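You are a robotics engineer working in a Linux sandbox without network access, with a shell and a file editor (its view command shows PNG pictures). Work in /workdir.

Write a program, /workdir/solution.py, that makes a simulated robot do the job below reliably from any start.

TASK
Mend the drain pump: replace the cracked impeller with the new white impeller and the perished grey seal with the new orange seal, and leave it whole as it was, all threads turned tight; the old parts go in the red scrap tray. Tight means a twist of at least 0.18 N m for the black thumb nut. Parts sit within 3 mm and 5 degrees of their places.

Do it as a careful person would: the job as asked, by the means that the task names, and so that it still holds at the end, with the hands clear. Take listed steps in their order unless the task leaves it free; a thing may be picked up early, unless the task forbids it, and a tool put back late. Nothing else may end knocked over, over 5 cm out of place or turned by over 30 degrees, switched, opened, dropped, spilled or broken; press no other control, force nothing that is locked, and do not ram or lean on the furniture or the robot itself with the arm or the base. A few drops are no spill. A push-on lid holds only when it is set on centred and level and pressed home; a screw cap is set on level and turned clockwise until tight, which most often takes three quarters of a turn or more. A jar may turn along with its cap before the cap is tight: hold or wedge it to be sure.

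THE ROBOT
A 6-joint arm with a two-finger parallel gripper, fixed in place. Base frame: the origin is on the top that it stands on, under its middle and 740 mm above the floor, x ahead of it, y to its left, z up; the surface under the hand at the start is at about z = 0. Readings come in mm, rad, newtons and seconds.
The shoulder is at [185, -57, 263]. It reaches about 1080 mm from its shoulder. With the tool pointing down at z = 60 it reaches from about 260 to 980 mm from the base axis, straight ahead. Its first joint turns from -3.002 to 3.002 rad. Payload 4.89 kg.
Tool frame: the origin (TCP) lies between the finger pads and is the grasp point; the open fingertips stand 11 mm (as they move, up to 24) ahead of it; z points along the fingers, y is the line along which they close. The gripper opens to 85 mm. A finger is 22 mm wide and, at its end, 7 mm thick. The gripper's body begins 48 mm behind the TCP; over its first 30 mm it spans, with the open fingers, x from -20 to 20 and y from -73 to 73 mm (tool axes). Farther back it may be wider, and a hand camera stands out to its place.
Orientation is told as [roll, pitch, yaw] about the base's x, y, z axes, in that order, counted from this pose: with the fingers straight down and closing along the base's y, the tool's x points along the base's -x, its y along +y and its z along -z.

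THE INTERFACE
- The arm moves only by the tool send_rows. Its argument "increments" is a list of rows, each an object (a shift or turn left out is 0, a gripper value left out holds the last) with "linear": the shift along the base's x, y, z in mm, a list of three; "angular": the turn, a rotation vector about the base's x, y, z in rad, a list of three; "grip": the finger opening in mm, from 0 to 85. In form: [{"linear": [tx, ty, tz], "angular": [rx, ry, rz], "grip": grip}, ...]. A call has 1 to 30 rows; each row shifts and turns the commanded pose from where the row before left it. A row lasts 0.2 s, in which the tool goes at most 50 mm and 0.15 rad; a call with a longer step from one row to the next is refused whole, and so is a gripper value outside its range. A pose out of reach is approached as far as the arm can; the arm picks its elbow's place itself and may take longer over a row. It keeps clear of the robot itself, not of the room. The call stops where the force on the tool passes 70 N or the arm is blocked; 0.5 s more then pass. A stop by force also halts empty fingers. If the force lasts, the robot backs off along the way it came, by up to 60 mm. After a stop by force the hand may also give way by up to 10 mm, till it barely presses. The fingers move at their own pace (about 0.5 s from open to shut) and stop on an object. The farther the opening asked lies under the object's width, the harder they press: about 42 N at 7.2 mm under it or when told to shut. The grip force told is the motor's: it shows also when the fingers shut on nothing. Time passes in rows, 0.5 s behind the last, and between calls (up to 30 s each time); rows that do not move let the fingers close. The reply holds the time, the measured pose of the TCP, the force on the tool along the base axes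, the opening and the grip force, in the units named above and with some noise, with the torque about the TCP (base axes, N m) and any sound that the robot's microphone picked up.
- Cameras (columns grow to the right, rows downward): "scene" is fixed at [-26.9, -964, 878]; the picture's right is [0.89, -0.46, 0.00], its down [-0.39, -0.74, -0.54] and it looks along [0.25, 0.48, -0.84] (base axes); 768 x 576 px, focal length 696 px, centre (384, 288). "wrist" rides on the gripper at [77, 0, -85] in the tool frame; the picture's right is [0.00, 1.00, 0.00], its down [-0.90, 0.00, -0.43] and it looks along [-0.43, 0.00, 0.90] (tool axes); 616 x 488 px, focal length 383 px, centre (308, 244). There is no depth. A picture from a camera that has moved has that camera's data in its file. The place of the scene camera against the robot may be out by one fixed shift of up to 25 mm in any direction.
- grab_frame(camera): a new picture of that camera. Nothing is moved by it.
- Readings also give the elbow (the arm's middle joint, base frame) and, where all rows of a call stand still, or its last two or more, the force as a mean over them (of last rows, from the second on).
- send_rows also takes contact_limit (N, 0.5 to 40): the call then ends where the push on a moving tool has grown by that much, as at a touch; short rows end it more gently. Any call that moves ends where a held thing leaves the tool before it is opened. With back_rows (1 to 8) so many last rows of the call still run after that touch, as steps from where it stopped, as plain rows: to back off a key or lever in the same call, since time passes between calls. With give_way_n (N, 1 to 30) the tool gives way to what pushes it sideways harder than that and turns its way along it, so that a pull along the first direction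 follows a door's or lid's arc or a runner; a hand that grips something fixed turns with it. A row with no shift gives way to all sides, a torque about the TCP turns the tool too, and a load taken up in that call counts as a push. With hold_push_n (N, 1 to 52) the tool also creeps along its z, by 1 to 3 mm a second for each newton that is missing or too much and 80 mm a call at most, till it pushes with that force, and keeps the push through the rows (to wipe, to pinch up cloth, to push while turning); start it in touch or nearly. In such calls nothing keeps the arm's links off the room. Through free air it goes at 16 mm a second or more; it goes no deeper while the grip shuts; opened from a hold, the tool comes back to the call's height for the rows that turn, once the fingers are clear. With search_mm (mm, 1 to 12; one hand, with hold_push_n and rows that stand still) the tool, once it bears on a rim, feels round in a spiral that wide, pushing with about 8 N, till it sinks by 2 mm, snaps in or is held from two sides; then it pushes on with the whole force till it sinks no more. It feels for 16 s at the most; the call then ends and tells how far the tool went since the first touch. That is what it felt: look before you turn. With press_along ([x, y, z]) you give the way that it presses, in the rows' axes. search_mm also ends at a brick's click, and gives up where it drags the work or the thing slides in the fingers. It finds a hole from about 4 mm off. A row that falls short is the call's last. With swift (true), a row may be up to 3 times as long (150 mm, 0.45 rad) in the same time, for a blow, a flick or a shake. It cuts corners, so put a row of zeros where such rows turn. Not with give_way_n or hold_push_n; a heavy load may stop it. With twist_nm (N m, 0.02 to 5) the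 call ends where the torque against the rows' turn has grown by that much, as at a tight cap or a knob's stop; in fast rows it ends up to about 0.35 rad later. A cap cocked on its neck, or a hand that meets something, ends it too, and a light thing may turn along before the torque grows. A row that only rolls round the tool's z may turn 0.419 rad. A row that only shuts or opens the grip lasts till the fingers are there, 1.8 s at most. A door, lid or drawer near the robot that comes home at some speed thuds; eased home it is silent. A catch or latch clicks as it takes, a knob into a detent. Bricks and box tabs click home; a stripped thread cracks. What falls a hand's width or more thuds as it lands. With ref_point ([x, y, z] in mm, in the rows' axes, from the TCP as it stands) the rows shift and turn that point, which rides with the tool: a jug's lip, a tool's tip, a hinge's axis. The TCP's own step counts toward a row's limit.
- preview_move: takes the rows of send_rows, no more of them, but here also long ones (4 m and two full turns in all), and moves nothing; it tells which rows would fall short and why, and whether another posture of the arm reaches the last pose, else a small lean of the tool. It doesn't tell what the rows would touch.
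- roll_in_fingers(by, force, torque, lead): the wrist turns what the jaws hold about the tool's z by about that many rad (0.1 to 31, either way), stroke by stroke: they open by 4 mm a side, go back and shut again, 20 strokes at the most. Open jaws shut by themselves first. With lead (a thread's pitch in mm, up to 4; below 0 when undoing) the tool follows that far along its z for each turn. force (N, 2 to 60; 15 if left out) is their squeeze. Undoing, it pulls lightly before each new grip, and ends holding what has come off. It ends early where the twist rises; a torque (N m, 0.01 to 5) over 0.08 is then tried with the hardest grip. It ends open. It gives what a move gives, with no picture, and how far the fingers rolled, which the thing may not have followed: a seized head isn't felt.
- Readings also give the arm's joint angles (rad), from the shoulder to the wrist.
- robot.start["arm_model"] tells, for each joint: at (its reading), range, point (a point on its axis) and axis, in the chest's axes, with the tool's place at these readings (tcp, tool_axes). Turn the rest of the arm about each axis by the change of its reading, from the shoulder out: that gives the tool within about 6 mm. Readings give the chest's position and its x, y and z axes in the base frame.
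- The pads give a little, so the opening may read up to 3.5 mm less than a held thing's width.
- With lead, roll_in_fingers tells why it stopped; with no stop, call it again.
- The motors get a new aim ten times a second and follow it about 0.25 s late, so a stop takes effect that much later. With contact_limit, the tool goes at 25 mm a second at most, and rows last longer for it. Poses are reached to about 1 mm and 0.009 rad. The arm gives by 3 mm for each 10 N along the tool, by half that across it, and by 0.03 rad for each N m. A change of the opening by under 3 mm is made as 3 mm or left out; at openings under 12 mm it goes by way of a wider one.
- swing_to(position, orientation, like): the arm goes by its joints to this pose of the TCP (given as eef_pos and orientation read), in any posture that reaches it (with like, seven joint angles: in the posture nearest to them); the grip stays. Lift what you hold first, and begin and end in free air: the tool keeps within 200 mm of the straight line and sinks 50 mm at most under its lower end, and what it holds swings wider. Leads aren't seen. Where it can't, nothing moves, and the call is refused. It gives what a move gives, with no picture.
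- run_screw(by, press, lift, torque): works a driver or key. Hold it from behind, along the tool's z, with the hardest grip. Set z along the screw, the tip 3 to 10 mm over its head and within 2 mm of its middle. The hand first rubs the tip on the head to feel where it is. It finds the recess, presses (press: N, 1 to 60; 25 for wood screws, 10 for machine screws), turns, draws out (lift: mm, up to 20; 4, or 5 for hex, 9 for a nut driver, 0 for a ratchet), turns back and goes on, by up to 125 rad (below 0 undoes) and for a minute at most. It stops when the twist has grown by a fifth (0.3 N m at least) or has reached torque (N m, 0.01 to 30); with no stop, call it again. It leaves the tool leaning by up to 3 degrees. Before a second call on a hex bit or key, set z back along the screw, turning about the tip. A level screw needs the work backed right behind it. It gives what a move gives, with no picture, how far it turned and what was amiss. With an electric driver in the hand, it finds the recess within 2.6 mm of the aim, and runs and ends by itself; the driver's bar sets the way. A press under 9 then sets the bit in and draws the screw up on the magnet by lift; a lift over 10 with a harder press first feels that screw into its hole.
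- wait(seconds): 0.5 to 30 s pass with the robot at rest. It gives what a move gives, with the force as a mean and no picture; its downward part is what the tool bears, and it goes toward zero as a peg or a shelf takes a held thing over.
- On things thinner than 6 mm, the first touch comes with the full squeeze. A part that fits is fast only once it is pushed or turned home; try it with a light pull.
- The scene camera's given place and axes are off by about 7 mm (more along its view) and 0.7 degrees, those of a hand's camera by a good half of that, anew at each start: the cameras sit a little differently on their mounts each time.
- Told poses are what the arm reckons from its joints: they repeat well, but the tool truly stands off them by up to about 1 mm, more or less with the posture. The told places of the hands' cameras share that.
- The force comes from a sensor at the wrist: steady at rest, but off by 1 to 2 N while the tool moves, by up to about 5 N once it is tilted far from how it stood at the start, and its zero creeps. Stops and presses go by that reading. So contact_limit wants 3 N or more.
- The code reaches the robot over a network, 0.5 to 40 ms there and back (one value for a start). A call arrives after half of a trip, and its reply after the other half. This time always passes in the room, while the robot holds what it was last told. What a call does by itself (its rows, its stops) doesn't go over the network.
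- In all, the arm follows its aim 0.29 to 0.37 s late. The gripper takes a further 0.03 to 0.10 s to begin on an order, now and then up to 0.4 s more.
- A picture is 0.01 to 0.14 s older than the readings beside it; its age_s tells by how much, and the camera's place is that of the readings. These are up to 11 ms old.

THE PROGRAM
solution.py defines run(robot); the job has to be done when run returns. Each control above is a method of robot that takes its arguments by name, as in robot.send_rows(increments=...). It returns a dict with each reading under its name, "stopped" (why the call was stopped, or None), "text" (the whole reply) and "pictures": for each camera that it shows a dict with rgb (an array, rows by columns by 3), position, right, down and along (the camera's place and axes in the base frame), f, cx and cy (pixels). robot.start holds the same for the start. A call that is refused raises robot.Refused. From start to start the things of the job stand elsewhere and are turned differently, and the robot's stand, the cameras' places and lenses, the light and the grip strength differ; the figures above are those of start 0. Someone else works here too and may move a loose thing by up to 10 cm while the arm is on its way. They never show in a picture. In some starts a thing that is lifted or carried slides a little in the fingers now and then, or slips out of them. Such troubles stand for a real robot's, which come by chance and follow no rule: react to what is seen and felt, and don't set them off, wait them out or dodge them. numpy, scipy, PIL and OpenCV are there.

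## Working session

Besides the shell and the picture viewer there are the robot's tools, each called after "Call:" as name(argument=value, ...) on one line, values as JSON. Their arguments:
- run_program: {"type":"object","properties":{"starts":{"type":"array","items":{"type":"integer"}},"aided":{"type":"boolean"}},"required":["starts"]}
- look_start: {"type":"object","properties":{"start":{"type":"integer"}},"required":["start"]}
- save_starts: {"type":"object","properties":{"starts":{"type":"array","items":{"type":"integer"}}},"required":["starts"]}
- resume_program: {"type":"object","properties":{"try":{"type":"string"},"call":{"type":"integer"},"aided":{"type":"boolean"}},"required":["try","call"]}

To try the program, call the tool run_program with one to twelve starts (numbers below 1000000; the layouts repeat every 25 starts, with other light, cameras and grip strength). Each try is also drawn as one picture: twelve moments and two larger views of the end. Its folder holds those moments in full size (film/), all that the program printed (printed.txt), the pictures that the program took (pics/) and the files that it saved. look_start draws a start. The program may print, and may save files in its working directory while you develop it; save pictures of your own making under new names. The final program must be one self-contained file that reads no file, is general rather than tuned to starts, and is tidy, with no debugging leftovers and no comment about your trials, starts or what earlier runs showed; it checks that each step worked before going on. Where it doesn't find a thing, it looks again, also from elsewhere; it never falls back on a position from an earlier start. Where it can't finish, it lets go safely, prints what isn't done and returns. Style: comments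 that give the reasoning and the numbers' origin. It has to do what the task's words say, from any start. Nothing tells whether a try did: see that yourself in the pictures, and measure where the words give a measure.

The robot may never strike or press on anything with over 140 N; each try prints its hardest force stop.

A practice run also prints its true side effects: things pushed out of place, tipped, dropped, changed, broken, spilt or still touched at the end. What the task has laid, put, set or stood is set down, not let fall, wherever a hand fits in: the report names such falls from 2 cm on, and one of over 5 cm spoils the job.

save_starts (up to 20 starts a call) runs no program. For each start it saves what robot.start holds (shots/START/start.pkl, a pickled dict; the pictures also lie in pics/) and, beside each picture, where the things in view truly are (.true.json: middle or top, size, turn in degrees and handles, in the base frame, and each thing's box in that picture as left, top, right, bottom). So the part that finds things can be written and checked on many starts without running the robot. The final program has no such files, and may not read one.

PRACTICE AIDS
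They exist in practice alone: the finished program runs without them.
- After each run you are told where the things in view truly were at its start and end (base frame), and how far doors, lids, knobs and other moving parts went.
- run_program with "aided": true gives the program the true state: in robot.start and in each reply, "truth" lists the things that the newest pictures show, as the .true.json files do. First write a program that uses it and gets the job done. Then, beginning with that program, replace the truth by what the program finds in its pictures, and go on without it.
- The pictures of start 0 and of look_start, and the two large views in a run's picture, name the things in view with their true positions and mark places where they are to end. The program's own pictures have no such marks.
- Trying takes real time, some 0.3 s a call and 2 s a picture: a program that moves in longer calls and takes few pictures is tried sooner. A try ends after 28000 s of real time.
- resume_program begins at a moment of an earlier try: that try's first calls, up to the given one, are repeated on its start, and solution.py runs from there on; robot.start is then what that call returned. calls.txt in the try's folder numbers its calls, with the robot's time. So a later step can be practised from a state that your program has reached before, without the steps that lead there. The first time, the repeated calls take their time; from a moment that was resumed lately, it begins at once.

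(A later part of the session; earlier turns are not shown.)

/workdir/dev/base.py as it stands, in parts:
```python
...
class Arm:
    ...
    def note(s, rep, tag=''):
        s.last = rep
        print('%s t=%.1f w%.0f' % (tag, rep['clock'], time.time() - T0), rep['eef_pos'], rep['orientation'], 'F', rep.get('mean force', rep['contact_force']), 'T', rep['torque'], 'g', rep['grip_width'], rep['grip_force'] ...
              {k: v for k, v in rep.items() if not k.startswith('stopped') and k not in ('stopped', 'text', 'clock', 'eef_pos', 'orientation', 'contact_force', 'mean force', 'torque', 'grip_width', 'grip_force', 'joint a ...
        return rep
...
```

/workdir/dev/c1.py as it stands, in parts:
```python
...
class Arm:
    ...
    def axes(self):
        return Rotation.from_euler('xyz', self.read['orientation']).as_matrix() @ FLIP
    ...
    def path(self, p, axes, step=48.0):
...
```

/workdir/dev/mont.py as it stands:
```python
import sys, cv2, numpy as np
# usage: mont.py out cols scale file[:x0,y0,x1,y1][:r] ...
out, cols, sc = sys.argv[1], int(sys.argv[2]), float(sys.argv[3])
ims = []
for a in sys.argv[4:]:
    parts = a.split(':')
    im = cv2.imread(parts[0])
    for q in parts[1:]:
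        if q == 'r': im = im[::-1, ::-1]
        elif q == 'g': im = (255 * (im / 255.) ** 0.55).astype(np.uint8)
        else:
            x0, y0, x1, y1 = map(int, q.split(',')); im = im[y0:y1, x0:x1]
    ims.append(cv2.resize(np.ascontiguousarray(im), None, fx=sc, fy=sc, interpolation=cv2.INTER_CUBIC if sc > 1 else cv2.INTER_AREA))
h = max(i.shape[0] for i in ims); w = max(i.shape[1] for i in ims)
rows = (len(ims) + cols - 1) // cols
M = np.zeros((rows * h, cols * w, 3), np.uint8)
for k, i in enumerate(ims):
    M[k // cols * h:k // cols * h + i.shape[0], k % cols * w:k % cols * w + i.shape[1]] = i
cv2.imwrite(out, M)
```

View /tmp/m.png

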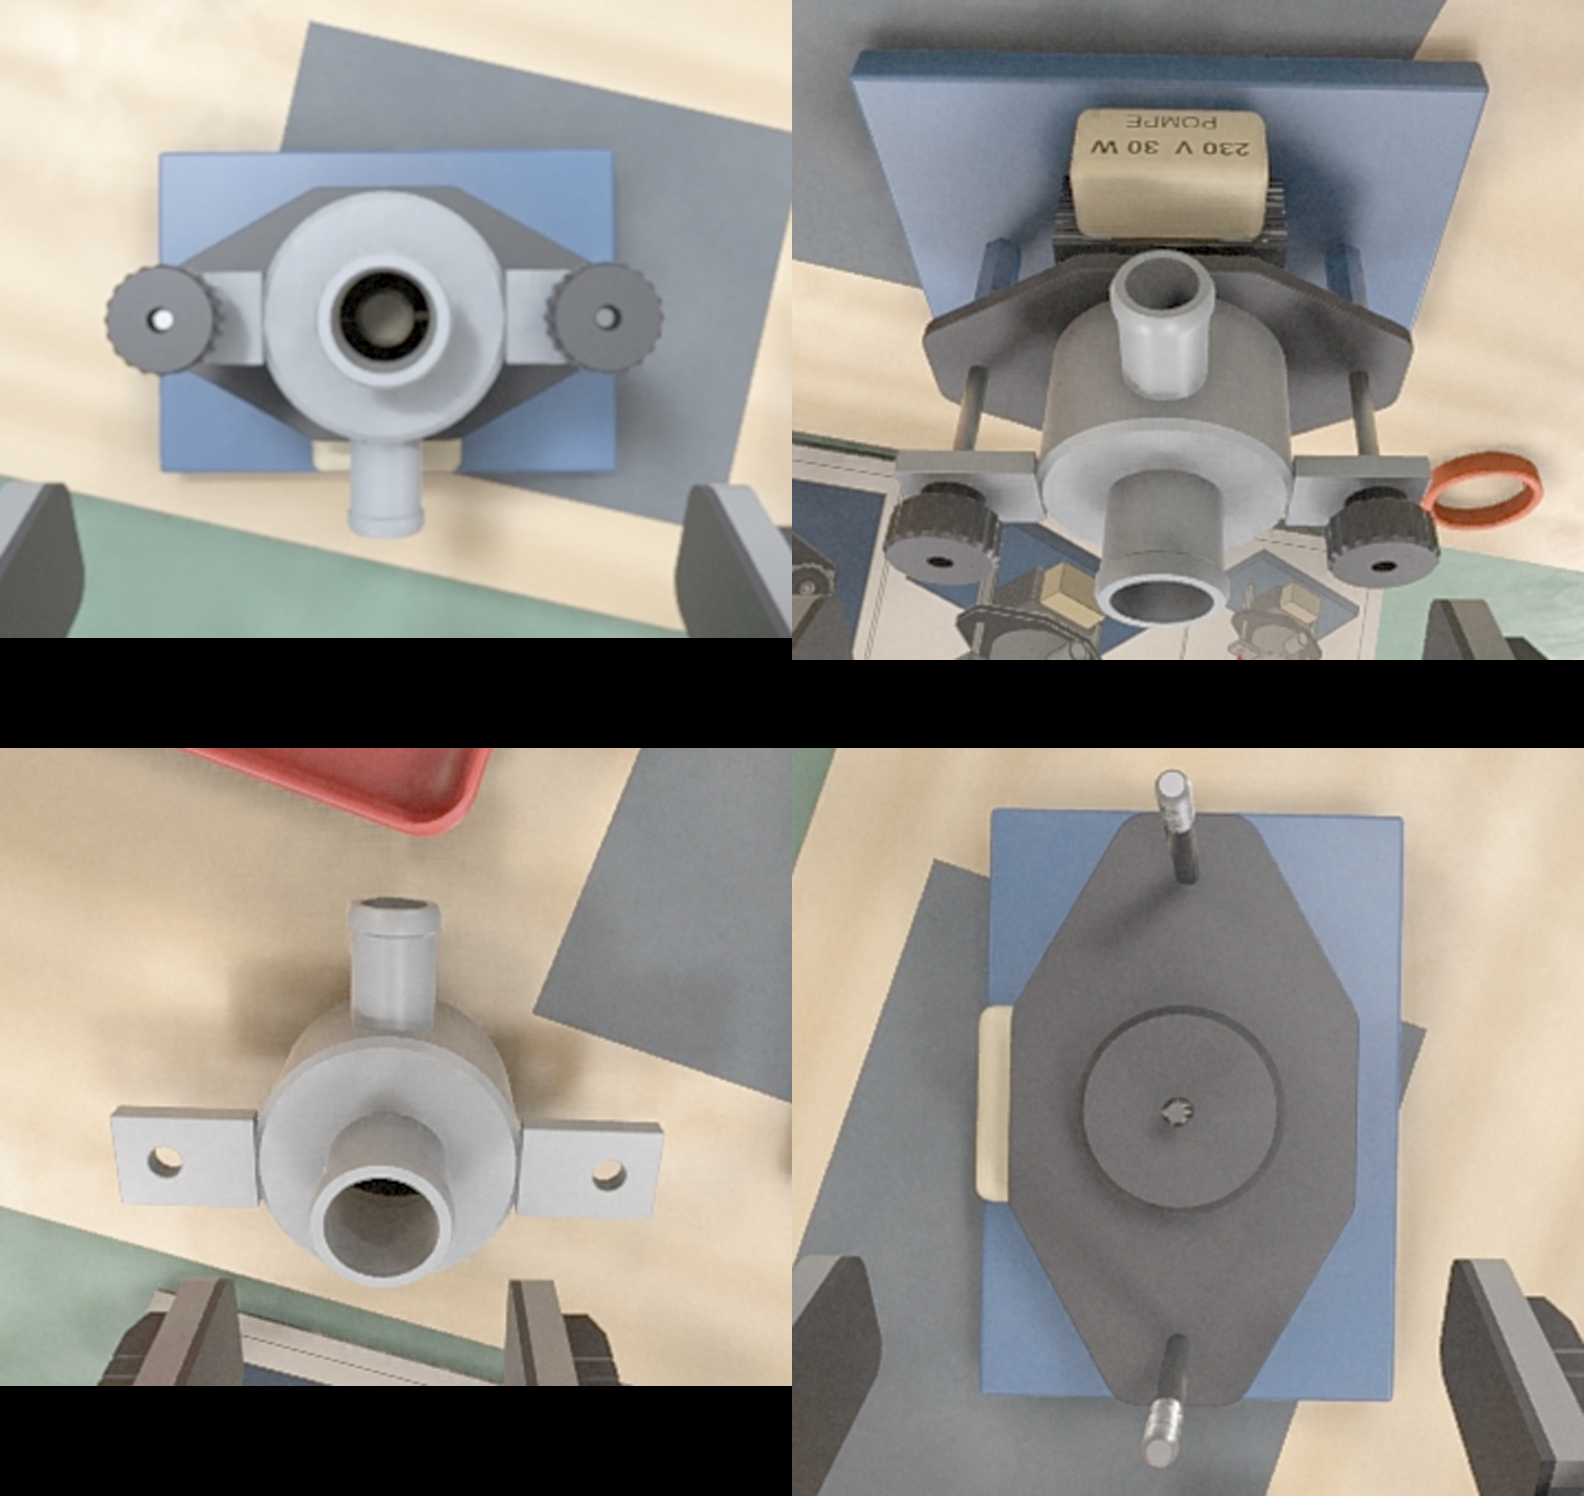

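```bash
mkdir -p /workdir/src; cd /workdir; cat > src/a_head.py <<'EOF'
import math

import cv2
import numpy as np
from scipy.spatial.transform import Rotation

PI = math.pi
UP = np.array([0.0, 0.0, 1.0])
FLIP = np.diag([-1.0, 1.0, -1.0])  # the tool's axes at orientation [0, 0, 0]


def wrap(angle, period=2 * PI):
    return (angle + period / 2) % period - period / 2


def turn(vector):
    return Rotation.from_rotvec(vector).as_matrix()


def rotvec(axes):
    return Rotation.from_matrix(axes).as_rotvec()


def unit(v):
    return v / (np.linalg.norm(v, axis=-1, keepdims=True) + 1e-12)


class Pose:
    """A place and three axes (the columns of R)."""

    def __init__(self, p, R=np.eye(3)):
        self.p, self.R = np.array(p, float), R

    def __call__(self, points):
        return np.asarray(points, float) @ self.R.T + self.p

    def __mul__(self, other):
        return Pose(self(other.p), self.R @ other.R)

    def inverse(self):
        return Pose(-self.R.T @ self.p, self.R.T)

    def moved(self, step):
        """Shifted by step[:3] and turned on the spot by step[3:], in the outer axes."""
        return Pose(self.p + step[:3], turn(step[3:]) @ self.R)

    def raised(self, dz):
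        return Pose(self.p + dz * UP, self.R)

    def at_height(self, z):
        return self.raised(z - self.p[2])

    @property
    def yaw(self):
        return math.atan2(-self.R[0, 1], self.R[1, 1])

    @property
    def lean(self):
        return math.acos(min(1.0, abs(self.R[2, 2])))


def upright(xy, z, yaw=0.0):
    return Pose([xy[0], xy[1], z], turn(yaw * UP))


def hand(xy, z, yaw, pitch=0.0):
    """The tool pointing down, pitched about the line along which it closes."""
    return Pose([xy[0], xy[1], z], turn(yaw * UP) @ turn([0, pitch, 0]) @ FLIP)
EOF
cat > src/b_fit.py <<'EOF'


class Shape:
    """A thing's visible edges, and the convex solids that hide edges behind them."""

    def __init__(self):
        self.points, self.tangents = np.zeros((0, 3)), np.zeros((0, 3))
        self.rods, self.solids = [], []

    def edge(self, points, tangents):
        self.points = np.vstack([self.points, points])
        self.tangents = np.vstack([self.tangents, np.broadcast_to(tangents, points.shape)])
        return self

    def line(self, a, b):
        a, b = np.array(a, float), np.array(b, float)
        n = max(2, int(np.linalg.norm(b - a) / 3))
        return self.edge(a + np.outer(np.linspace(0, 1, n + 2)[1:-1], b - a), unit(b - a))

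    def circle(self, radius, z, at=Pose([0, 0, 0])):
        out = compass(max(16, int(3 * radius)))
        return self.edge(at(radius * out + z * UP), np.cross(UP, out) @ at.R.T)

    def solid(self, outline, z0, z1, at=Pose([0, 0, 0])):
        corners = np.array([[c[0], c[1], 0.0] for c in outline])
        normals = unit(np.cross(np.roll(corners, -1, 0) - corners, UP))
        normals *= np.sign(normals[0] @ (corners[0] - corners.mean(0)))
        levels = np.r_[np.sum(normals * corners, 1), z1, -z0]
        normals = np.vstack([normals, UP, -UP]) @ at.R.T
        self.solids.append((normals, levels + normals @ at.p))
        return self

    def block(self, outline, z0, z1, rims=None):
        for z in (z0, z1) if rims is None else rims:
            for a, b in zip(outline, outline[1:] + outline[:1]):
                self.line([*a, z], [*b, z])
        return self.solid(outline, z0, z1)

    def rod(self, radius, z0, z1, at=Pose([0, 0, 0]), rims=None):
        for z in (z0, z1) if rims is None else rims:
            self.circle(radius, z, at)
        self.rods.append((radius, z0, z1, at))
        return self.solid(radius * compass(24), z0, z1, at)

    def tube(self, inner, outer, z0, z1):
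        self.rods.append((outer, z0, z1, Pose([0, 0, 0])))
        out = compass(24)
        for a, b in zip(out, np.roll(out, 1, 0)):
            self.solid([(inner + 0.3) * a, outer * a, outer * b, (inner + 0.3) * b], z0, z1)
        return self.circle(inner, z0).circle(inner, z1).circle(outer, z0).circle(outer, z1)

    def plus(self, other, at=Pose([0, 0, 0]), edges=True):
        """A new shape: this one with another fixed to it."""
        both = Shape().edge(self.points, self.tangents)
        both.rods = list(self.rods)
        both.solids = self.solids + [(n @ at.R.T, d + n @ at.R.T @ at.p) for n, d in other.solids]
        if edges:
            both.edge(at(other.points), other.tangents @ at.R.T)
            both.rods += [(r, z0, z1, at * own) for r, z0, z1, own in other.rods]
        return both

    def edges_from(self, eye):
        """All edges, with the rods' outlines as an eye at this place sees them."""
        seen = Shape().edge(self.points, self.tangents)
        for radius, z0, z1, at in self.rods:
            x, y, _ = at.inverse()(eye)
            if math.hypot(x, y) > 2 * radius and z1 - z0 > 6:
                for side in (-1, 1):
                    angle = math.atan2(y, x) + side * math.acos(radius / math.hypot(x, y))
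                    foot = radius * np.array([math.cos(angle), math.sin(angle), 0])
                    seen.line(at(foot + z0 * UP), at(foot + z1 * UP))
        return seen.points, seen.tangents

    def hides(self, points, eye):
        """Which points have one of the solids between them and the eye."""
        hidden = np.zeros(len(points), bool)
        for normals, levels in self.solids:
            # Shrunk by 0.15 mm, so that a solid doesn't hide its own front edges.
            gap = levels - 0.15 - points @ normals.T
            rate = (eye - points) @ normals.T
            t = gap / np.where(np.abs(rate) < 1e-9, 1e-9, rate)
            enter = np.where(rate < 0, t, 0).max(1)
            leave = np.where(rate >= 0, t, 1).min(1)
            hidden |= enter < leave
        return hidden


def compass(n):
    angles = np.arange(n) * 2 * PI / n
    return np.stack([np.cos(angles), np.sin(angles), 0 * angles], 1)


def rectangle(x0, x1, y0, y1):
    return [(x0, y0), (x1, y0), (x1, y1), (x0, y1)]


def tip_ahead(opening):
    """How far the fingertips stand ahead of the TCP: they swing on links 57.5 mm long."""
    return math.sqrt(57.5 ** 2 - (37 - (85.4 - opening) / 2) ** 2) - 33


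def fingers(opening):
    """The gripper in the tool's frame, 2 mm too large so that its edges aren't matched."""
    shape, tip = Shape(), tip_ahead(opening)
    for side in (-1, 1):
        pad = side * (opening / 2 - 2)
        shape.solid(rectangle(-13, 13, pad, pad + side * 12), tip - 40, tip + 2)
        shape.solid(rectangle(-15, 15, pad, pad + side * 21), tip - 50, tip - 16)
        shape.solid(rectangle(-21, 21, pad, side * 75), tip - 80, tip - 36)
    return shape.solid(rectangle(-22, 22, -75, 75), -110, -46)


class View:
    """One picture, with the camera's place corrected by what calibration has found."""

    def __init__(self, picture, tool=None, opening=85.0, fault=None):
        self.rgb = picture['rgb'].astype(np.float32)
        self.told = Pose(picture['position'],
                         Rotation.from_matrix(np.array([picture['right'], picture['down'], picture['along']]).T).as_matrix())
        self.f, self.centre = picture['f'], np.array([picture['cx'], picture['cy']]) - 0.5
        self.tool, self.opening = tool, opening
        self.fault = np.zeros(8) if fault is None else fault
        self.blockers = Shape() if tool is None else Shape().plus(fingers(opening), tool, False)
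        # The power lifts the dark parts, so that black on grey still makes an edge.
        self.tone = cv2.GaussianBlur((self.rgb / 255) ** 0.7, (0, 0), 0.6)
        self.grain = {}

    def camera(self, fault=None):
        fault = self.fault if fault is None else fault
        return self.told * Pose(fault[:3], turn(fault[3:6]))

    def project(self, points, fault=None):
        fault = self.fault if fault is None else fault
        local = self.camera(fault).inverse()(points)
        ray = local[..., :2] / np.maximum(local[..., 2:], 1.0)
        return self.centre + self.f * ray * (1 + fault[6] + fault[7] * np.minimum(np.sum(ray ** 2, -1, keepdims=True), 2))

    def inside(self, pixels, margin=3):
        size = np.array(self.rgb.shape[1::-1])
        return np.all((pixels > margin) & (pixels < size - 1 - margin), -1)

    def outline(self, shape, pose):
        """The shape's edges in view: points in its own frame, pixels and normals there."""
        eye = self.camera().p
        points, tangents = shape.edges_from(pose.inverse()(eye))
        pixels = self.project(pose(points))
        ahead = self.project(pose(points + 0.5 * tangents)) - pixels
        length = np.linalg.norm(ahead, axis=1)
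        keep = (self.inside(pixels) & (length > 0.25 * length.max())
                & ~shape.hides(points, pose.inverse()(eye)) & ~self.blockers.hides(pose(points), eye))
        return points[keep], pixels[keep], unit(ahead[keep])[:, ::-1] * [1, -1]

    def nearest_edges(self, pixels, normals, reach):
        """Along each normal, the offset in pixels and the strength of the likeliest edge."""
        steps = np.arange(-reach - 1, reach + 1.1, 0.5)
        profile = 0
        for aside in (-1.2, 0, 1.2):
            spots = (pixels + aside * normals[:, ::-1] * [1, -1])[:, None] + normals[:, None] * steps[:, None]
            profile = profile + sample(self.tone, spots) / 3
        slope = np.linalg.norm(profile[:, 2:] - profile[:, :-2], axis=2)
        left, middle, right = slope[:, :-2], slope[:, 1:-1], slope[:, 2:]
        merit = np.where((middle >= left) & (middle > right), np.sqrt(middle), 0) * np.exp(-(steps[2:-2] / reach) ** 2)
        pick = np.arange(len(pixels)), merit.argmax(1)
        bend = np.minimum(left[pick] - 2 * middle[pick] + right[pick], -1e-6)
        offsets = steps[2:-2][pick[1]] + np.clip(0.25 * (left[pick] - right[pick]) / bend, -0.25, 0.25)
        return offsets, np.where(merit[pick] > 0, middle[pick], 0)

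    def edge_field(self, blur):
        """Edge strength by direction (as the doubled angle), spread over some pixels."""
        if blur not in self.grain:
            gx, gy = (cv2.Sobel(self.tone, cv2.CV_32F, *d) / 8 for d in ((1, 0), (0, 1)))
            field = np.dstack([(gx * gx - gy * gy).sum(2), (2 * gx * gy).sum(2)])
            field /= np.linalg.norm(field, axis=2, keepdims=True) + CLEAR_EDGE ** 2
            self.grain[blur] = cv2.GaussianBlur(field, (0, 0), blur)
        return self.grain[blur]


CLEAR_EDGE = 0.025  # step in tone per pixel; the cameras' grain stays under half of it


def sample(image, pixels):
    pixels = pixels.astype(np.float32)
    return cv2.remap(image, pixels[..., 0], pixels[..., 1], cv2.INTER_LINEAR)


def slide(view, shape, pose, span, turns=(0.0,)):
    """The best match when the shape is slid over its plane by up to span and turned."""
    scale = view.f / np.linalg.norm(view.camera().p - pose.p)
    step = max(1.5 / scale, span / 14)
    field = view.edge_field(round(max(1.0, 0.6 * step * scale), 1))
    shifts = np.arange(-math.ceil(span / step), math.ceil(span / step) + 1) * step
    shifts = np.array([[x, y, 0] for x in shifts for y in shifts])
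    best = (-1.0, pose)
    for angle in turns:
        turned = pose.moved([0, 0, 0, 0, 0, angle])
        points, _, normals = view.outline(shape, turned)
        if len(points) < 12:
            continue
        every = max(1, len(points) // 200)
        points, (nx, ny) = points[::every], normals[::every].T
        seen = sample(field, view.project(turned(points) + shifts[:, None]))
        scores = (seen[..., 0] * (nx * nx - ny * ny) + seen[..., 1] * 2 * nx * ny).mean(1)
        if scores.max() > best[0]:
            best = (scores.max(), Pose(turned.p + shifts[scores.argmax()], turned.R))
    return best


def solve(matches, pose, freedom, fault, trust):
    """Robust least squares of edge offsets over the pose and the camera's fault.

    freedom and trust hold how far each of their numbers may be expected to go; 0 fixes it.
    """
    spread = np.r_[freedom, trust]
    free = np.flatnonzero(spread)

    def offsets(x):
        moved = pose.moved(x[:6])
        return np.concatenate([np.sum((view.project(moved(points), fault + x[6:]) - pixels) * normals, 1)
                               for view, points, pixels, normals, _ in matches])

    strength = np.concatenate([m[4] for m in matches])
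    x = np.zeros(len(spread))
    first = offsets(x)
    slopes = np.stack([(offsets(1e-3 * spread[i] * np.eye(len(x))[i]) - first) / 1e-3 for i in free], 1)
    known = (np.r_[np.zeros(6), fault] / np.where(spread > 0, spread, 1))[free]
    step = np.zeros(len(free))
    for _ in range(8):
        left = first + slopes @ step
        width = max(0.35, 1.5 * np.median(np.abs(left[strength > 0.3])) if strength.max() > 0.3 else 1)
        weights = strength / (1 + (left / width) ** 2) / width ** 2
        step = -np.linalg.solve(slopes.T * weights @ slopes + np.eye(len(free)), slopes.T * weights @ first + known)
    x[free] = step * spread[free]
    return pose.moved(x[:6]), fault + x[6:]


def match(view, shape, pose, reach):
    points, pixels, normals = view.outline(shape, pose)
    if len(points) == 0:
        return view, points, pixels, normals, np.zeros(0)
    offsets, strength = view.nearest_edges(pixels, normals, reach)
    return view, points, pixels + normals * offsets[:, None], normals, strength ** 2 / (strength ** 2 + CLEAR_EDGE ** 2)


ON_TOP = (5, 5, 0, 0, 0, 0.1)  # a thing on a level top can only slide and turn
NO_FAULT = np.zeros(8)


def fit(views, shape, pose, freedom=ON_TOP, trust=NO_FAULT, reaches=(4, 3, 2, 2, 1.5)):
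    """Draws the shape onto the pictures' edges. Gives the pose and the share of edges met."""
    fault = views[0].fault
    for reach in reaches:
        matches = [match(view, shape, pose, reach) for view in views]
        if sum(len(m[1]) for m in matches) < 12:
            return pose, 0.0
        pose, fault = solve(matches, pose, freedom, fault, trust)
        for view in views:
            view.fault = fault
    return pose, float(np.mean([agreement(view, shape, pose) for view in views]))


def agreement(view, shape, pose):
    """The share of the shape's edges that the picture shows within a pixel."""
    points, pixels, normals = view.outline(shape, pose)
    if len(points) < 12:
        return 0.0
    offsets, strength = view.nearest_edges(pixels, normals, 2)
    return float(np.mean((np.abs(offsets) < 1) & (strength > 0.7 * CLEAR_EDGE)))
EOF
cat > src/c_models.py <<'EOF'


def make_motor():
    s = Shape().block(rectangle(-85, 85, -60, 60), 9, 21)
    s.block([(66, -14), (66, 14), (22, 39), (-22, 39), (-66, 14), (-66, -14), (-22, -39), (22, -39)], 71, 75)
    s.solid(rectangle(-27, 27, -52, -20), 25, 62).solid(rectangle(-33, 33, -25, 25), 21, 71)
    s.rod(22, 75, 87, rims=[87])
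    for x in (-54, 54):
        s.rod(3, 75, 131, Pose([x, 0, 0]), rims=[131])
    return s


def make_chamber():
    s = Shape().rod(33, 0, 42).rod(14, 42, 62, rims=[]).rod(15.4, 62, 70, rims=[70]).circle(12, 70)
    for side in (-1, 1):
        s.block(rectangle(side * 33, side * 66, -12, 12), 35, 42).circle(3.8, 42, Pose([side * 54, 0, 0]))
    outlet = Pose([0, 0, 26], turn([PI / 2, 0, 0]))
    return s.rod(10, 33, 54, outlet, rims=[]).rod(10.8, 54, 60, outlet, rims=[60])


MOTOR, CHAMBER = make_motor(), make_chamber()
NUT = Shape().rod(13.2, 7, 18).circle(3, 18).rod(8, 0, 7, rims=[])
SEAL = Shape().tube(23, 28, 0, 12)
EOF
cat > dev/lib.py <<'EOF'
import sys, pickle, glob, json, os
src = ''.join(open(f).read() for f in sorted(glob.glob('/workdir/src/[a-e]_*.py')))
exec(compile(src, 'src', 'exec'))
np.set_printoptions(precision=2, suppress=True, linewidth=200)
def load(path, fault=None):
    d = pickle.load(open(path if path.endswith('.pkl') else path + '.pkl', 'rb')); l = d['last']
    tool = Pose(l['eef_pos'], Rotation.from_euler('xyz', l['orientation']).as_matrix() @ FLIP)
    v = View(d['pic'], tool, l['grip_width'], fault); v.name = path; v.truth = d['rep'].get('truth', l.get('truth')) or []
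    v.truth = v.truth + [t for t in l.get('truth', []) if t['name'] not in [q['name'] for q in v.truth]]
    return v
def tpose(v, name, z=None):
    t = [t for t in v.truth if name in t['name']][0]
    c = t.get('centre', t.get('top'))
    return upright(c, t['foot_top_z'][0] if z is None else z, math.radians(t['yaw']))
def draw(v, items, sc=3, crop=True, gamma=0.6):
    im = cv2.resize((255 * (v.rgb / 255) ** gamma).astype(np.uint8)[:, :, ::-1], None, fx=sc, fy=sc, interpolation=cv2.INTER_CUBIC)
    allp = []
    for shape, pose in items:
        pts, px, n = v.outline(shape, pose)
        if not len(pts): continue
        off, st = v.nearest_edges(px, n, 2); allp.append(px)
        for p, o, s in zip(px, off, st):
            col = (0, 255, 0) if abs(o) < 1 and s > 0.7 * CLEAR_EDGE else (0, 0, 255)
            cv2.circle(im, tuple(np.round(((p + 0.5) * sc - 0.5) * 8).astype(int)), 10, col, -1, cv2.LINE_AA, 3)
    if crop and allp:
        a = np.vstack(allp); lo = np.maximum(a.min(0) - 12, 0) * sc; hi = (a.max(0) + 12) * sc
        im = im[int(lo[1]):int(hi[1]), int(lo[0]):int(hi[0])]
    return im
def sheet(ims, cols, out='/tmp/m.png', maxw=1600):
    h = max(i.shape[0] for i in ims); w = max(i.shape[1] for i in ims)
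    M = np.zeros(((len(ims) + cols - 1) // cols * h, cols * w, 3), np.uint8)
    for k, i in enumerate(ims): M[k // cols * h:k // cols * h + i.shape[0], k % cols * w:k % cols * w + i.shape[1]] = i
    if M.shape[1] > maxw: M = cv2.resize(M, None, fx=maxw / M.shape[1], fy=maxw / M.shape[1], interpolation=cv2.INTER_AREA)
    cv2.imwrite(out, M)
EOF
cat > dev/t1.py <<'EOF'
exec(open('/workdir/dev/lib.py').read())
import time
WHOLE = MOTOR.plus(CHAMBER, Pose([0,0,75])).plus(NUT, Pose([54,0,117])).plus(NUT, Pose([-54,0,117]))
TRUST = np.array([6,6,6,.015,.015,.015,0.0,0.0])
ims=[]
for s in (1,4,6,12,14,22):
    t0=time.time()
    vs=[load(f'runs/017_start{s}/{n}') for n in ('over','cal0','cal1','cal2','cal3','cal4')]
    P=tpose(vs[0],'motor',0); P0=P
    ms=[]
    for v in vs:
        sc,q=slide(v,WHOLE,P,20,(-.03,0,.03))
        pts,px,n=v.outline(WHOLE,q)
        ms.append((v,pts,px,n,np.ones(len(pts))))
    P,fault=solve(ms,P,(20,20,0,0,0,.1),np.zeros(8),TRUST)
    for v in vs: v.fault=fault
    f0=fault.copy()
    P,ag=fit(vs,WHOLE,P,trust=TRUST,reaches=(6,5,4,3,3,2,2,1.5))
    print(s,'%.1fs'%(time.time()-t0),P.p-P0.p,'%.2f'%math.degrees(P.yaw-P0.yaw),'ag %.2f'%ag,f0[:3],vs[0].fault[:3],np.degrees(vs[0].fault[3:6]),vs[0].fault[6:])
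    if s in (1,6): ims+=[draw(vs[2],[(WHOLE,P)]),draw(vs[5],[(WHOLE,P)])]
sheet(ims,2)
EOF
python3 dev/t1.py
```

```text
1 2.0s [-0.19  0.05  0.  ] 0.13 ag 0.77 [ 2.59 -4.44 -1.67] [ 3.05 -4.59 -0.63] [ 0.27 -0.32 -0.15] [0. 0.]
4 2.0s [-0.3  -0.61  0.  ] 0.17 ag 0.78 [ 3.45 -1.38 -0.21] [ 2.53 -1.66  0.91] [-0.38  0.5   0.27] [0. 0.]
6 2.5s [-0.08  0.35  0.  ] 0.28 ag 0.78 [ 1.64 -5.18 -1.98] [ 1.   -4.41 -4.25] [ 0.43  0.13 -0.12] [0. 0.]
12 2.1s [-0.08  0.75  0.  ] -0.07 ag 0.79 [-1.31 -0.74 -0.37] [ 0.    1.78 -3.68] [ 0.32  0.37 -0.6 ] [0. 0.]
14 2.1s [ 0.61 -0.07  0.  ] 0.27 ag 0.80 [ 2.09 -0.74  0.06] [ 2.26  0.79 -2.79] [ 0.7   0.   -0.11] [0. 0.]
22 2.1s [0.43 0.12 0.  ] 0.40 ag 0.77 [ 3.63 -3.78 -1.62] [ 2.06 -2.93 -1.49] [0.43 0.34 0.21] [0. 0.]
```

View /tmp/m.png

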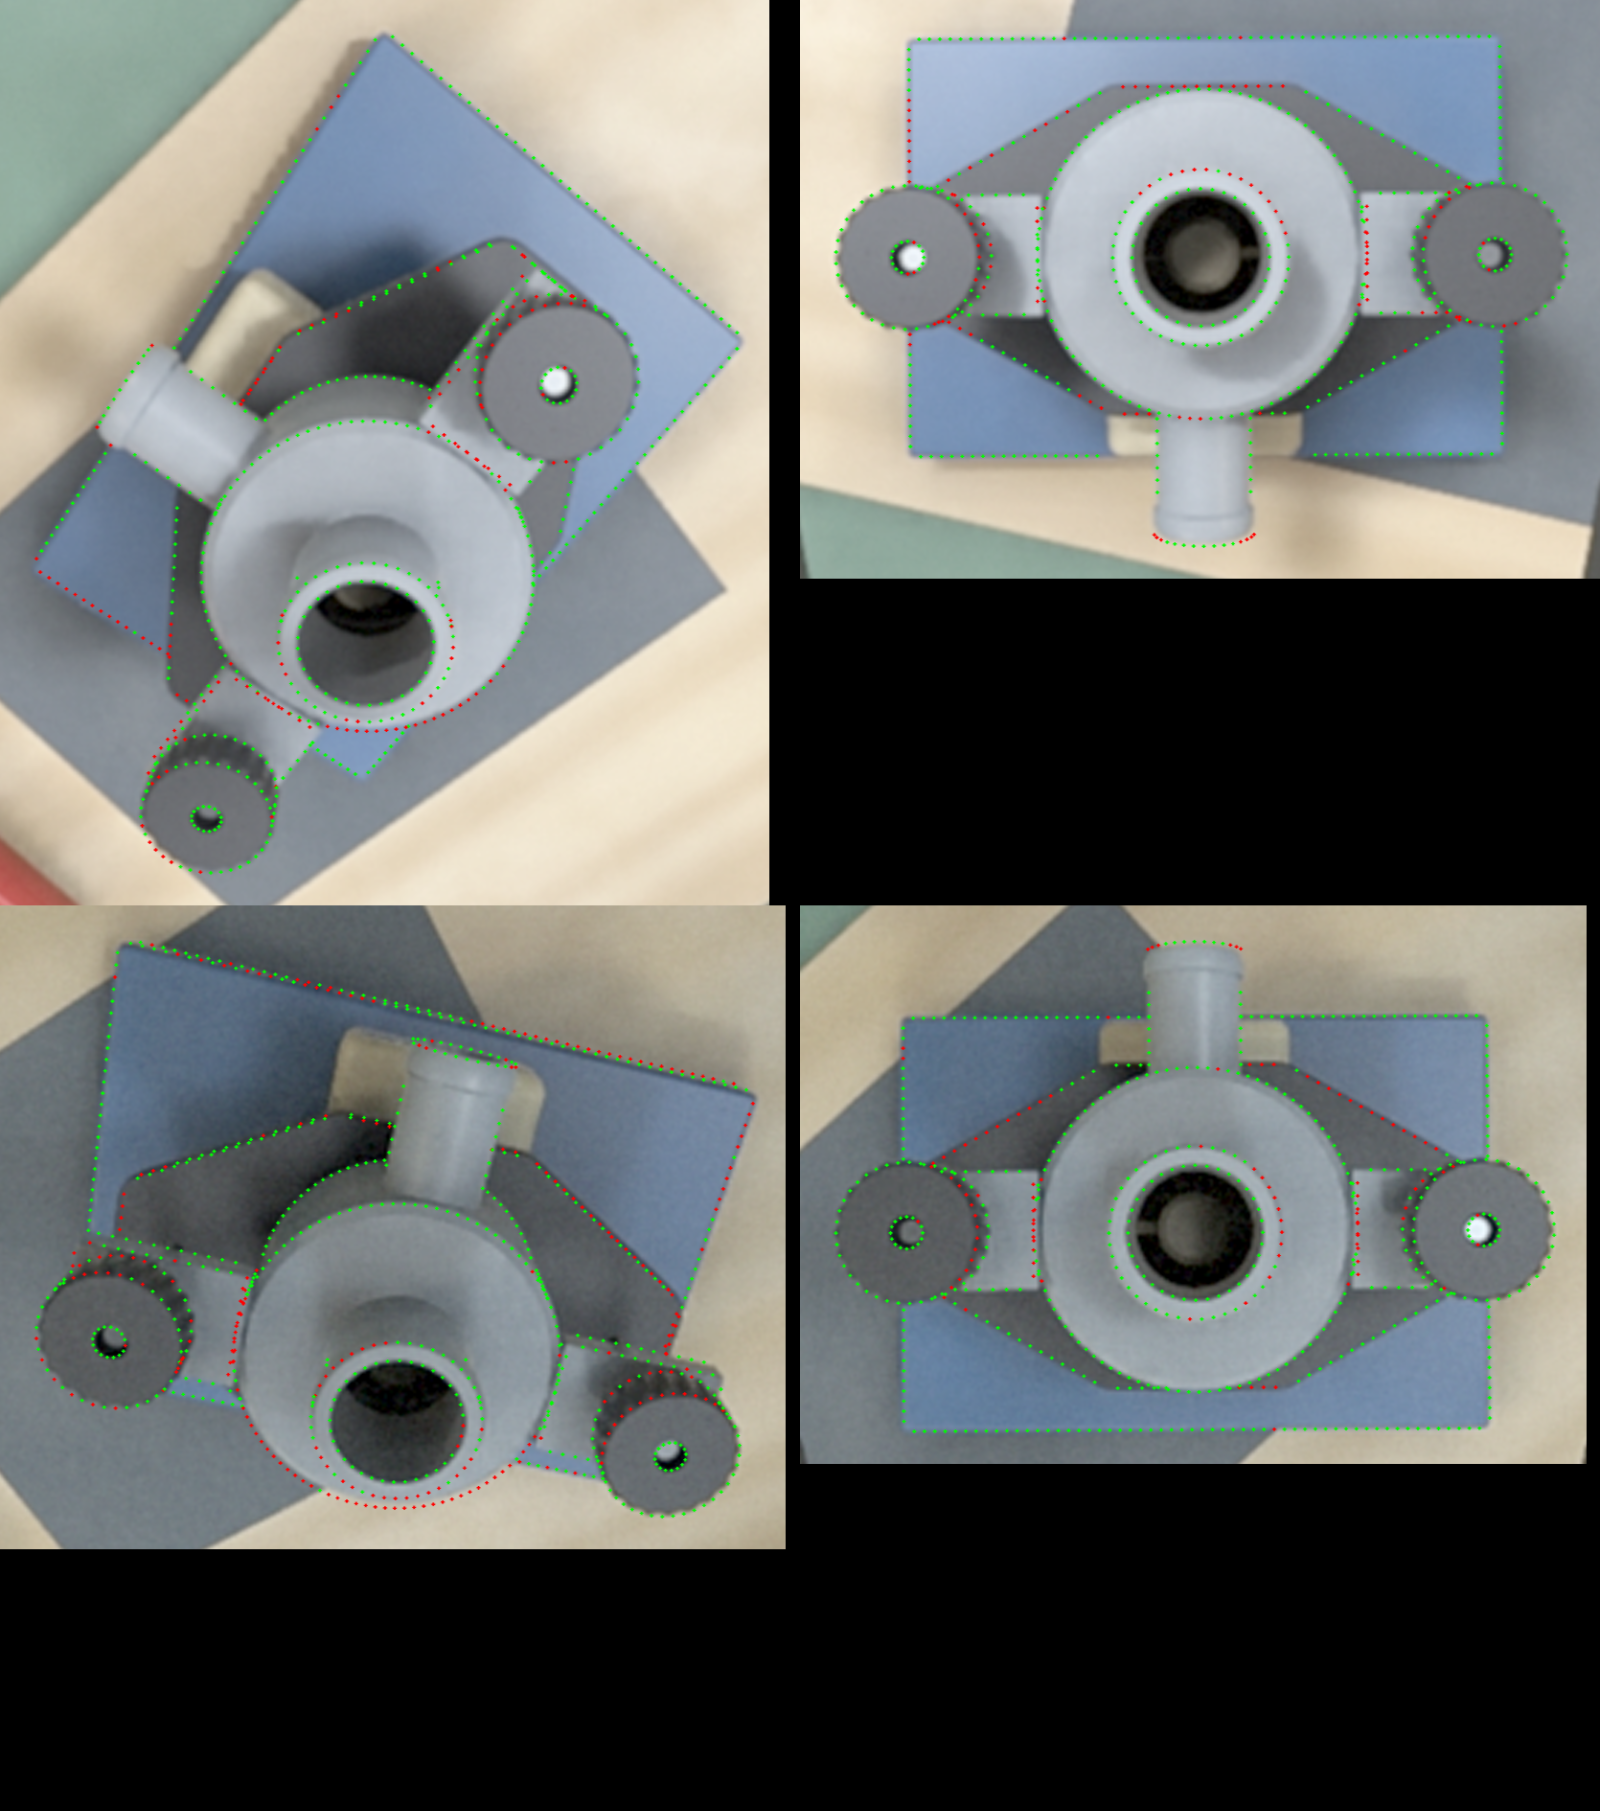

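```bash
cd /workdir; cat > dev/ba.py <<'EOF'
exec(open('/workdir/dev/lib.py').read())
def outline_idx(v, shape, pose):
    eye = v.camera().p
    points, tangents = shape.edges_from(pose.inverse()(eye))
    pts, px, n = v.outline(shape, pose)
    idx = [int(np.argmin(np.abs(points - p).sum(1))) for p in pts]
    return np.array(idx, int), px, n, len(points)
def ba(groups, build, D, fixed, trust, iters=(4,3,2,2,2,1.5,1.5), prior=1.5):
    """groups: list of dict(fault, items=[dict(views, key, pose, freedom)])"""
    names = [k for k in D if k not in fixed]; D0 = dict(D)
    for reach in iters:
        S = build(D); Sp = {}
        for k in names:
            for e in (1e-3, -1e-3):
                q = build({**D, k: D[k] + e})
                if all(len(q[a].edges_from(np.array([300,200,500.]))[0]) == len(S[a].edges_from(np.array([300,200,500.]))[0]) for a in S): Sp[k] = (q, e); break
        cols = len(names); 
        for g in groups:
            g['c'] = cols; cols += 8
            for it in g['items']: it['c'] = cols; cols += 6
        J = []; r = []; w = []; pr = np.zeros(cols); sg = np.zeros(cols); sg[:len(names)] = prior; pr[:len(names)] = [D[k] - D0[k] for k in names]
        for g in groups:
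            sg[g['c']:g['c'] + 8] = trust; pr[g['c']:g['c'] + 8] = g['fault']
            for it in g['items']:
                sg[it['c']:it['c'] + 6] = it['freedom']; P = it['pose']; sh = S[it['key']]
                for v in it['views']:
                    v.fault = g['fault']
                    idx, px, n, tot = outline_idx(v, sh, P)
                    if len(idx) < 12: continue
                    off, st = v.nearest_edges(px, n, reach); tgt = px + n * off[:, None]
                    eye = P.inverse()(v.camera().p); pts = sh.edges_from(eye)[0][idx]
                    f = lambda pts, P, fl: np.sum((v.project(P(pts), fl) - tgt) * n, 1)
                    r0 = f(pts, P, g['fault']); Jv = np.zeros((len(idx), cols))
                    for i, k in enumerate(names):
                        if k in Sp:
                            pp = Sp[k][0][it['key']].edges_from(eye)[0]
                            if len(pp) == tot: Jv[:, i] = (f(pp[idx], P, g['fault']) - r0) / Sp[k][1]
                    for i in range(8): Jv[:, g['c'] + i] = (f(pts, P, g['fault'] + 1e-5 * np.eye(8)[i]) - r0) / 1e-5
                    for i in range(6): Jv[:, it['c'] + i] = (f(pts, P.moved(1e-5 * np.eye(6)[i]), g['fault']) - r0) / 1e-5
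                    J.append(Jv); r.append(r0); w.append(st ** 2 / (st ** 2 + CLEAR_EDGE ** 2))
        J = np.vstack(J) * sg; r = np.concatenate(r); w = np.concatenate(w); x = np.zeros(cols)
        for _ in range(8):
            left = r + J @ x; wd = max(0.3, 1.5 * np.median(np.abs(left[w > .3]))); ww = w / (1 + (left / wd) ** 2) / wd ** 2 / 4
            H = J.T * ww @ J + np.eye(cols); x = -np.linalg.solve(H, J.T * ww @ r + pr / np.where(sg > 0, sg, 1))
        x *= sg; sd = np.sqrt(np.diag(np.linalg.inv(H))) * sg
        for i, k in enumerate(names): D[k] += x[i]
        for g in groups:
            g['fault'] = g['fault'] + x[g['c']:g['c'] + 8]
            for it in g['items']:
                it['pose'] = it['pose'].moved(x[it['c']:it['c'] + 6])
                for v in it['views']: v.fault = g['fault']
        print('reach', reach, 'n', len(r), 'median', round(float(np.median(np.abs(left[w > .3]))), 3))
    print(' '.join('%s=%.2f(%.2f)' % (k, D[k], sd[i]) for i, k in enumerate(names)))
    return D
def calib(vs, shape, P, TRUST=np.array([6,6,6,.015,.015,.015,0,0])):
    ms = []
    for v in vs:
        sc, q = slide(v, shape, P, 20, (-.03, 0, .03)); pts, px, n = v.outline(shape, q); ms.append((v, pts, px, n, np.ones(len(pts))))
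    P, fault = solve(ms, P, (20,20,0,0,0,.1), np.zeros(8), TRUST)
    for v in vs: v.fault = fault
    P, ag = fit(vs, shape, P, trust=TRUST, reaches=(6,5,4,3,3,2,2,1.5))
    return P, ag
EOF
cat > dev/t2.py <<'EOF'
exec(open('/workdir/dev/ba.py').read())
D=dict(bx=85,by=60,bz=21,bz0=9,fx=66,fy1=14,fx2=22,fy=39,fz0=71,fz=75,boss=22,bossz=87,stud=54,studr=3,studz=131,
 cr=33,crt=32.5,cz=42,cz0=0,sr=14,lr=15.4,lz0=62,lrt=15,sz=70,si=12,ex=66,ey=12,ez0=35,ez=42,hole=3.8,oz=26,orad=10,oy=60,olr=10,
 nr=13.2,nz0=7,nz=18,nh=3,nr0=13.2)
def build(d):
    d=type('D',(),d)
    s = Shape().block(rectangle(-d.bx, d.bx, -d.by, d.by), d.bz0, d.bz)
    s.block([(d.fx, -d.fy1), (d.fx, d.fy1), (d.fx2, d.fy), (-d.fx2, d.fy), (-d.fx, d.fy1), (-d.fx, -d.fy1), (-d.fx2, -d.fy), (d.fx2, -d.fy)], d.fz0, d.fz)
    s.solid(rectangle(-28, 28, -53, -20), 25, 62).solid(rectangle(-33, 33, -25, 25), 21, 71)
    m0=s.plus(Shape())
    s.rod(d.boss, 75, d.bossz, rims=[d.bossz])
    for x in (-d.stud, d.stud): s.rod(d.studr, 75, d.studz, Pose([x, 0, 0]), rims=[d.studz])
    c = Shape().rod(d.cr, d.cz0, d.cz-1,rims=[d.cz0]).circle(d.crt,d.cz).rod(d.sr, 42, d.lz0, rims=[]).solid(d.lr*compass(24), d.lz0, d.sz-1).circle(d.lrt,d.sz).circle(d.si, d.sz)
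    for side in (-1, 1):
        o=[(side*34,-d.ey),(side*d.ex,-d.ey),(side*d.ex,d.ey),(side*34,d.ey)]
        c.solid(o,d.ez0,d.ez).circle(d.hole, d.ez, Pose([side * d.stud, 0, 0]))
        for z in (d.ez0,d.ez):
            for a,b in zip(o,o[1:]): c.line([*a,z],[*b,z])
    outlet = Pose([0, 0, d.oz], turn([PI / 2, 0, 0]))
    c.rod(d.orad, 33, 54, outlet, rims=[]).solid(11*compass(24), 54, d.oy-1, outlet).circle(d.olr,d.oy,outlet)
    n=Shape().rod(d.nr, d.nz0, d.nz,rims=[d.nz]).circle(d.nr0,d.nz0).circle(d.nh, d.nz).solid(8*compass(12), 0, 7)
    closed=s.plus(c,Pose([0,0,75]))
    return dict(motor=s,chamber=c,nut=n,closed=closed,whole=closed.plus(n,Pose([d.stud,0,117])).plus(n,Pose([-d.stud,0,117])),
       sealed=s.plus(SEAL,Pose([0,0,75]),False))
S=build(D); groups=[]
for s in (1,4,6,12,14,22):
    vs=[load(f'runs/017_start{s}/{n}') for n in ('over','cal0','cal1','cal2','cal3','cal4')]
    P,ag=calib(vs,S['whole'],tpose(vs[0],'motor',0))
    groups.append(dict(fault=vs[0].fault,items=[dict(views=vs,key='whole',pose=P,freedom=(5,5,1,0.002,0.002,.1))]))
vs=[load('runs/004_start0/'+n) for n in ('top1','obl1','obl2')]+[load('runs/005_start0/n0')]
P,ag=calib(vs,S['whole'],tpose(vs[0],'motor',0)); f=vs[0].fault; print(P.p,ag,f)
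FR=(5,5,1,0.002,0.002,.1)
items=[dict(views=vs,key='whole',pose=P,freedom=FR),
 dict(views=[load('runs/010_start0/'+n,f) for n in ('k0','k1','k2')],key='motor',pose=P,freedom=FR),
 dict(views=[load('runs/008_start0/'+n,f) for n in ('j0',)]+[load('runs/007_start0/'+n,f) for n in ('i0','i1')],key='sealed',pose=P,freedom=FR),
 dict(views=[load('runs/011_start0/c4',f)],key='closed',pose=P,freedom=FR)]
for n in ('007_start0/ch0','011_start0/c0'):
    v=load('runs/'+n,f); q=tpose(v,'chamber',9); q=Pose(q([0,13.5,0]),q.R); q=slide(v,S['chamber'],q,8)[1]
    items.append(dict(views=[v],key='chamber',pose=q,freedom=FR))
groups.append(dict(fault=f,items=items))
tr=[6,6,6,.015,.015,.015,0.02,0.05] if len(sys.argv)>1 else [6,6,6,.015,.015,.015,0,0]
D=ba(groups,build,D,['bz0','stud','cz0'],tr,prior=3)
for g in groups: print(g['fault'][:3],np.degrees(g['fault'][3:6]),np.round(100*g['fault'][6:],2),[np.round(i['pose'].p,1).tolist() for i in g['items']])
pickle.dump((D,[g['fault'] for g in groups]),open('/tmp/ba%d.pkl'%len(sys.argv),'wb'))
S=build(D)
sheet([draw(items[1]['views'][1],[(S['motor'],items[1]['pose'])]),draw(items[0]['views'][2],[(S['whole'],items[0]['pose'])],2),draw(items[4]['views'][0],[(S['chamber'],items[4]['pose'])]),draw(items[3]['views'][0],[(S['closed'],items[3]['pose'])],2)],2)
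EOF
python3 dev/t2.py & python3 dev/t2.py lens > /tmp/o2; wait; cat /tmp/o2
```

```text
[ 245.72 -473.09    0.  ] 0.7035148943443201 [ 9.28 -4.11 -6.14  0.    0.   -0.    0.    0.  ]
reach 4 n 31568 median 0.29
reach 3 n 31876 median 0.276
reach 2 n 31902 median 0.268
reach 2 n 31733 median 0.266
reach 2 n 30732 median 0.262
reach 1.5 n 30565 median 0.25
reach 1.5 n 32159 median 0.255
bx=84.84(0.03) by=59.71(0.02) bz=23.10(0.15) fx=67.99(0.03) fy1=13.95(0.03) fx2=22.03(0.06) fy=39.97(0.02) fz0=69.91(0.18) fz=73.68(0.14) boss=22.62(0.04) bossz=84.70(0.22) studr=2.82(0.02) studz=129.49(0.16) cr=33.13(0.02) crt=33.08(0.01) cz=39.76(0.13) sr=15.08(0.04) lr=15.40(3.00) lz0=62.00(3.00) lrt=15.04(0.01) sz=69.79(0.13) si=12.17(0.01) ex=66.20(0.05) ey=11.98(0.02) ez0=35.00(0.15) ez=41.74(0.14) hole=4.11(0.06) oz=24.84(0.16) orad=10.12(0.03) oy=60.14(0.03) olr=9.71(0.08) nr=13.57(0.01) nz0=6.60(0.16) nz=16.41(0.14) nh=3.28(0.02) nr0=13.35(0.02)
[ 3.23 -5.12 -0.49] [ 0.19 -0.36 -0.11] [0. 0.] [[266.7, -440.9, -0.3]]
[ 2.52 -2.05  0.79] [-0.44  0.5   0.23] [0. 0.] [[223.6, 477.3, 0.1]]
[ 0.94 -4.74 -4.37] [ 0.38  0.15 -0.21] [0. 0.] [[303.8, -431.4, 0.1]]
[ 0.08  1.64 -4.25] [ 0.26  0.36 -0.67] [0. 0.] [[259.8, -480.2, 0.7]]
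[ 2.14  0.4  -3.09] [ 0.61  0.02 -0.05] [0. 0.] [[536.7, -176.0, 0.3]]
[ 1.92 -3.85 -1.19] [0.3  0.38 0.15] [0. 0.] [[352.6, -440.8, -0.8]]
[ 9.62 -4.82 -7.43] [-0.05  0.18 -0.35] [0. 0.] [[246.0, -472.5, 0.5], [245.3, -471.7, 0.8], [246.0, -472.6, 0.4], [245.9, -472.6, 0.2], [329.7, -661.2, 9.1], [329.8, -661.2, 9.0]]
[ 245.72 -473.09    0.  ] 0.7035148943443201 [ 9.28 -4.11 -6.14  0.    0.   -0.    0.    0.  ]
reach 4 n 31568 median 0.29
reach 3 n 31844 median 0.274
reach 2 n 31873 median 0.265
reach 2 n 31504 median 0.263
reach 2 n 30580 median 0.259
reach 1.5 n 30549 median 0.248
reach 1.5 n 30600 median 0.245
bx=84.92(0.05) by=59.78(0.03) bz=23.04(0.15) fx=68.02(0.03) fy1=13.97(0.03) fx2=22.04(0.06) fy=40.00(0.02) fz0=69.80(0.18) fz=73.71(0.14) boss=22.64(0.04) bossz=84.73(0.21) studr=2.82(0.02) studz=129.52(0.16) cr=33.16(0.02) crt=33.10(0.01) cz=39.76(0.13) sr=15.09(0.04) lr=15.40(3.00) lz0=62.00(3.00) lrt=15.05(0.01) sz=69.80(0.13) si=12.18(0.01) ex=66.19(0.05) ey=11.99(0.02) ez0=34.97(0.15) ez=41.73(0.14) hole=4.11(0.05) oz=24.83(0.16) orad=10.12(0.02) oy=60.17(0.03) olr=9.73(0.08) nr=13.58(0.01) nz0=5.98(0.54) nz=16.46(0.13) nh=3.28(0.02) nr0=12.93(0.65)
[ 3.18 -5.22  0.33] [ 0.17 -0.35 -0.13] [-0.32 -0.35] [[266.7, -440.9, -0.4]]
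[ 2.54 -2.07  1.47] [-0.44  0.5   0.24] [-0.35  0.27] [[223.6, 477.3, 0.1]]
[ 0.93 -4.73 -4.63] [ 0.38  0.15 -0.2 ] [0.03 0.16] [[303.8, -431.4, 0.0]]
[ 0.1   1.56 -3.25] [ 0.25  0.36 -0.68] [-0.4  -0.19] [[259.8, -480.2, 0.6]]
[ 2.17  0.46 -3.11] [ 0.62  0.01 -0.04] [-0.12  0.67] [[536.7, -176.1, 0.2]]
[ 1.92 -3.87 -0.92] [0.3  0.38 0.15] [-0.16  0.15] [[352.6, -440.7, -0.9]]
[ 9.69 -4.83 -7.45] [-0.05  0.15 -0.32] [-0.18  0.68] [[246.1, -472.5, 0.5], [245.3, -471.8, 0.8], [246.0, -472.7, 0.5], [245.9, -472.6, 0.3], [329.6, -661.3, 9.4], [329.7, -661.2, 9.2]]
```

```bash
cd /workdir; python3 dev/mont.py /tmp/m.png 4 2.6 runs/004_start0/imp2.png:200,170,350,320 runs/004_start0/imp3.png:200,170,350,320 runs/010_start0/m0.png:200,170,350,320  runs/010_start0/m1.png:205,230,355,380 runs/017_start1/imp.png:225,170,375,320 runs/017_start12/imp.png:225,170,375,320 runs/017_start22/imp.png:225,170,375,320 runs/017_start14/imp.png:225,170,375,320 runs/007_start0/i1.png:205,170,355,320:g runs/007_start0/i2.png:205,190,355,340:g runs/010_start0/m5.png:205,190,355,340:g runs/017_start6/seal.png:225,170,375,320
```

```text
(no output)
```

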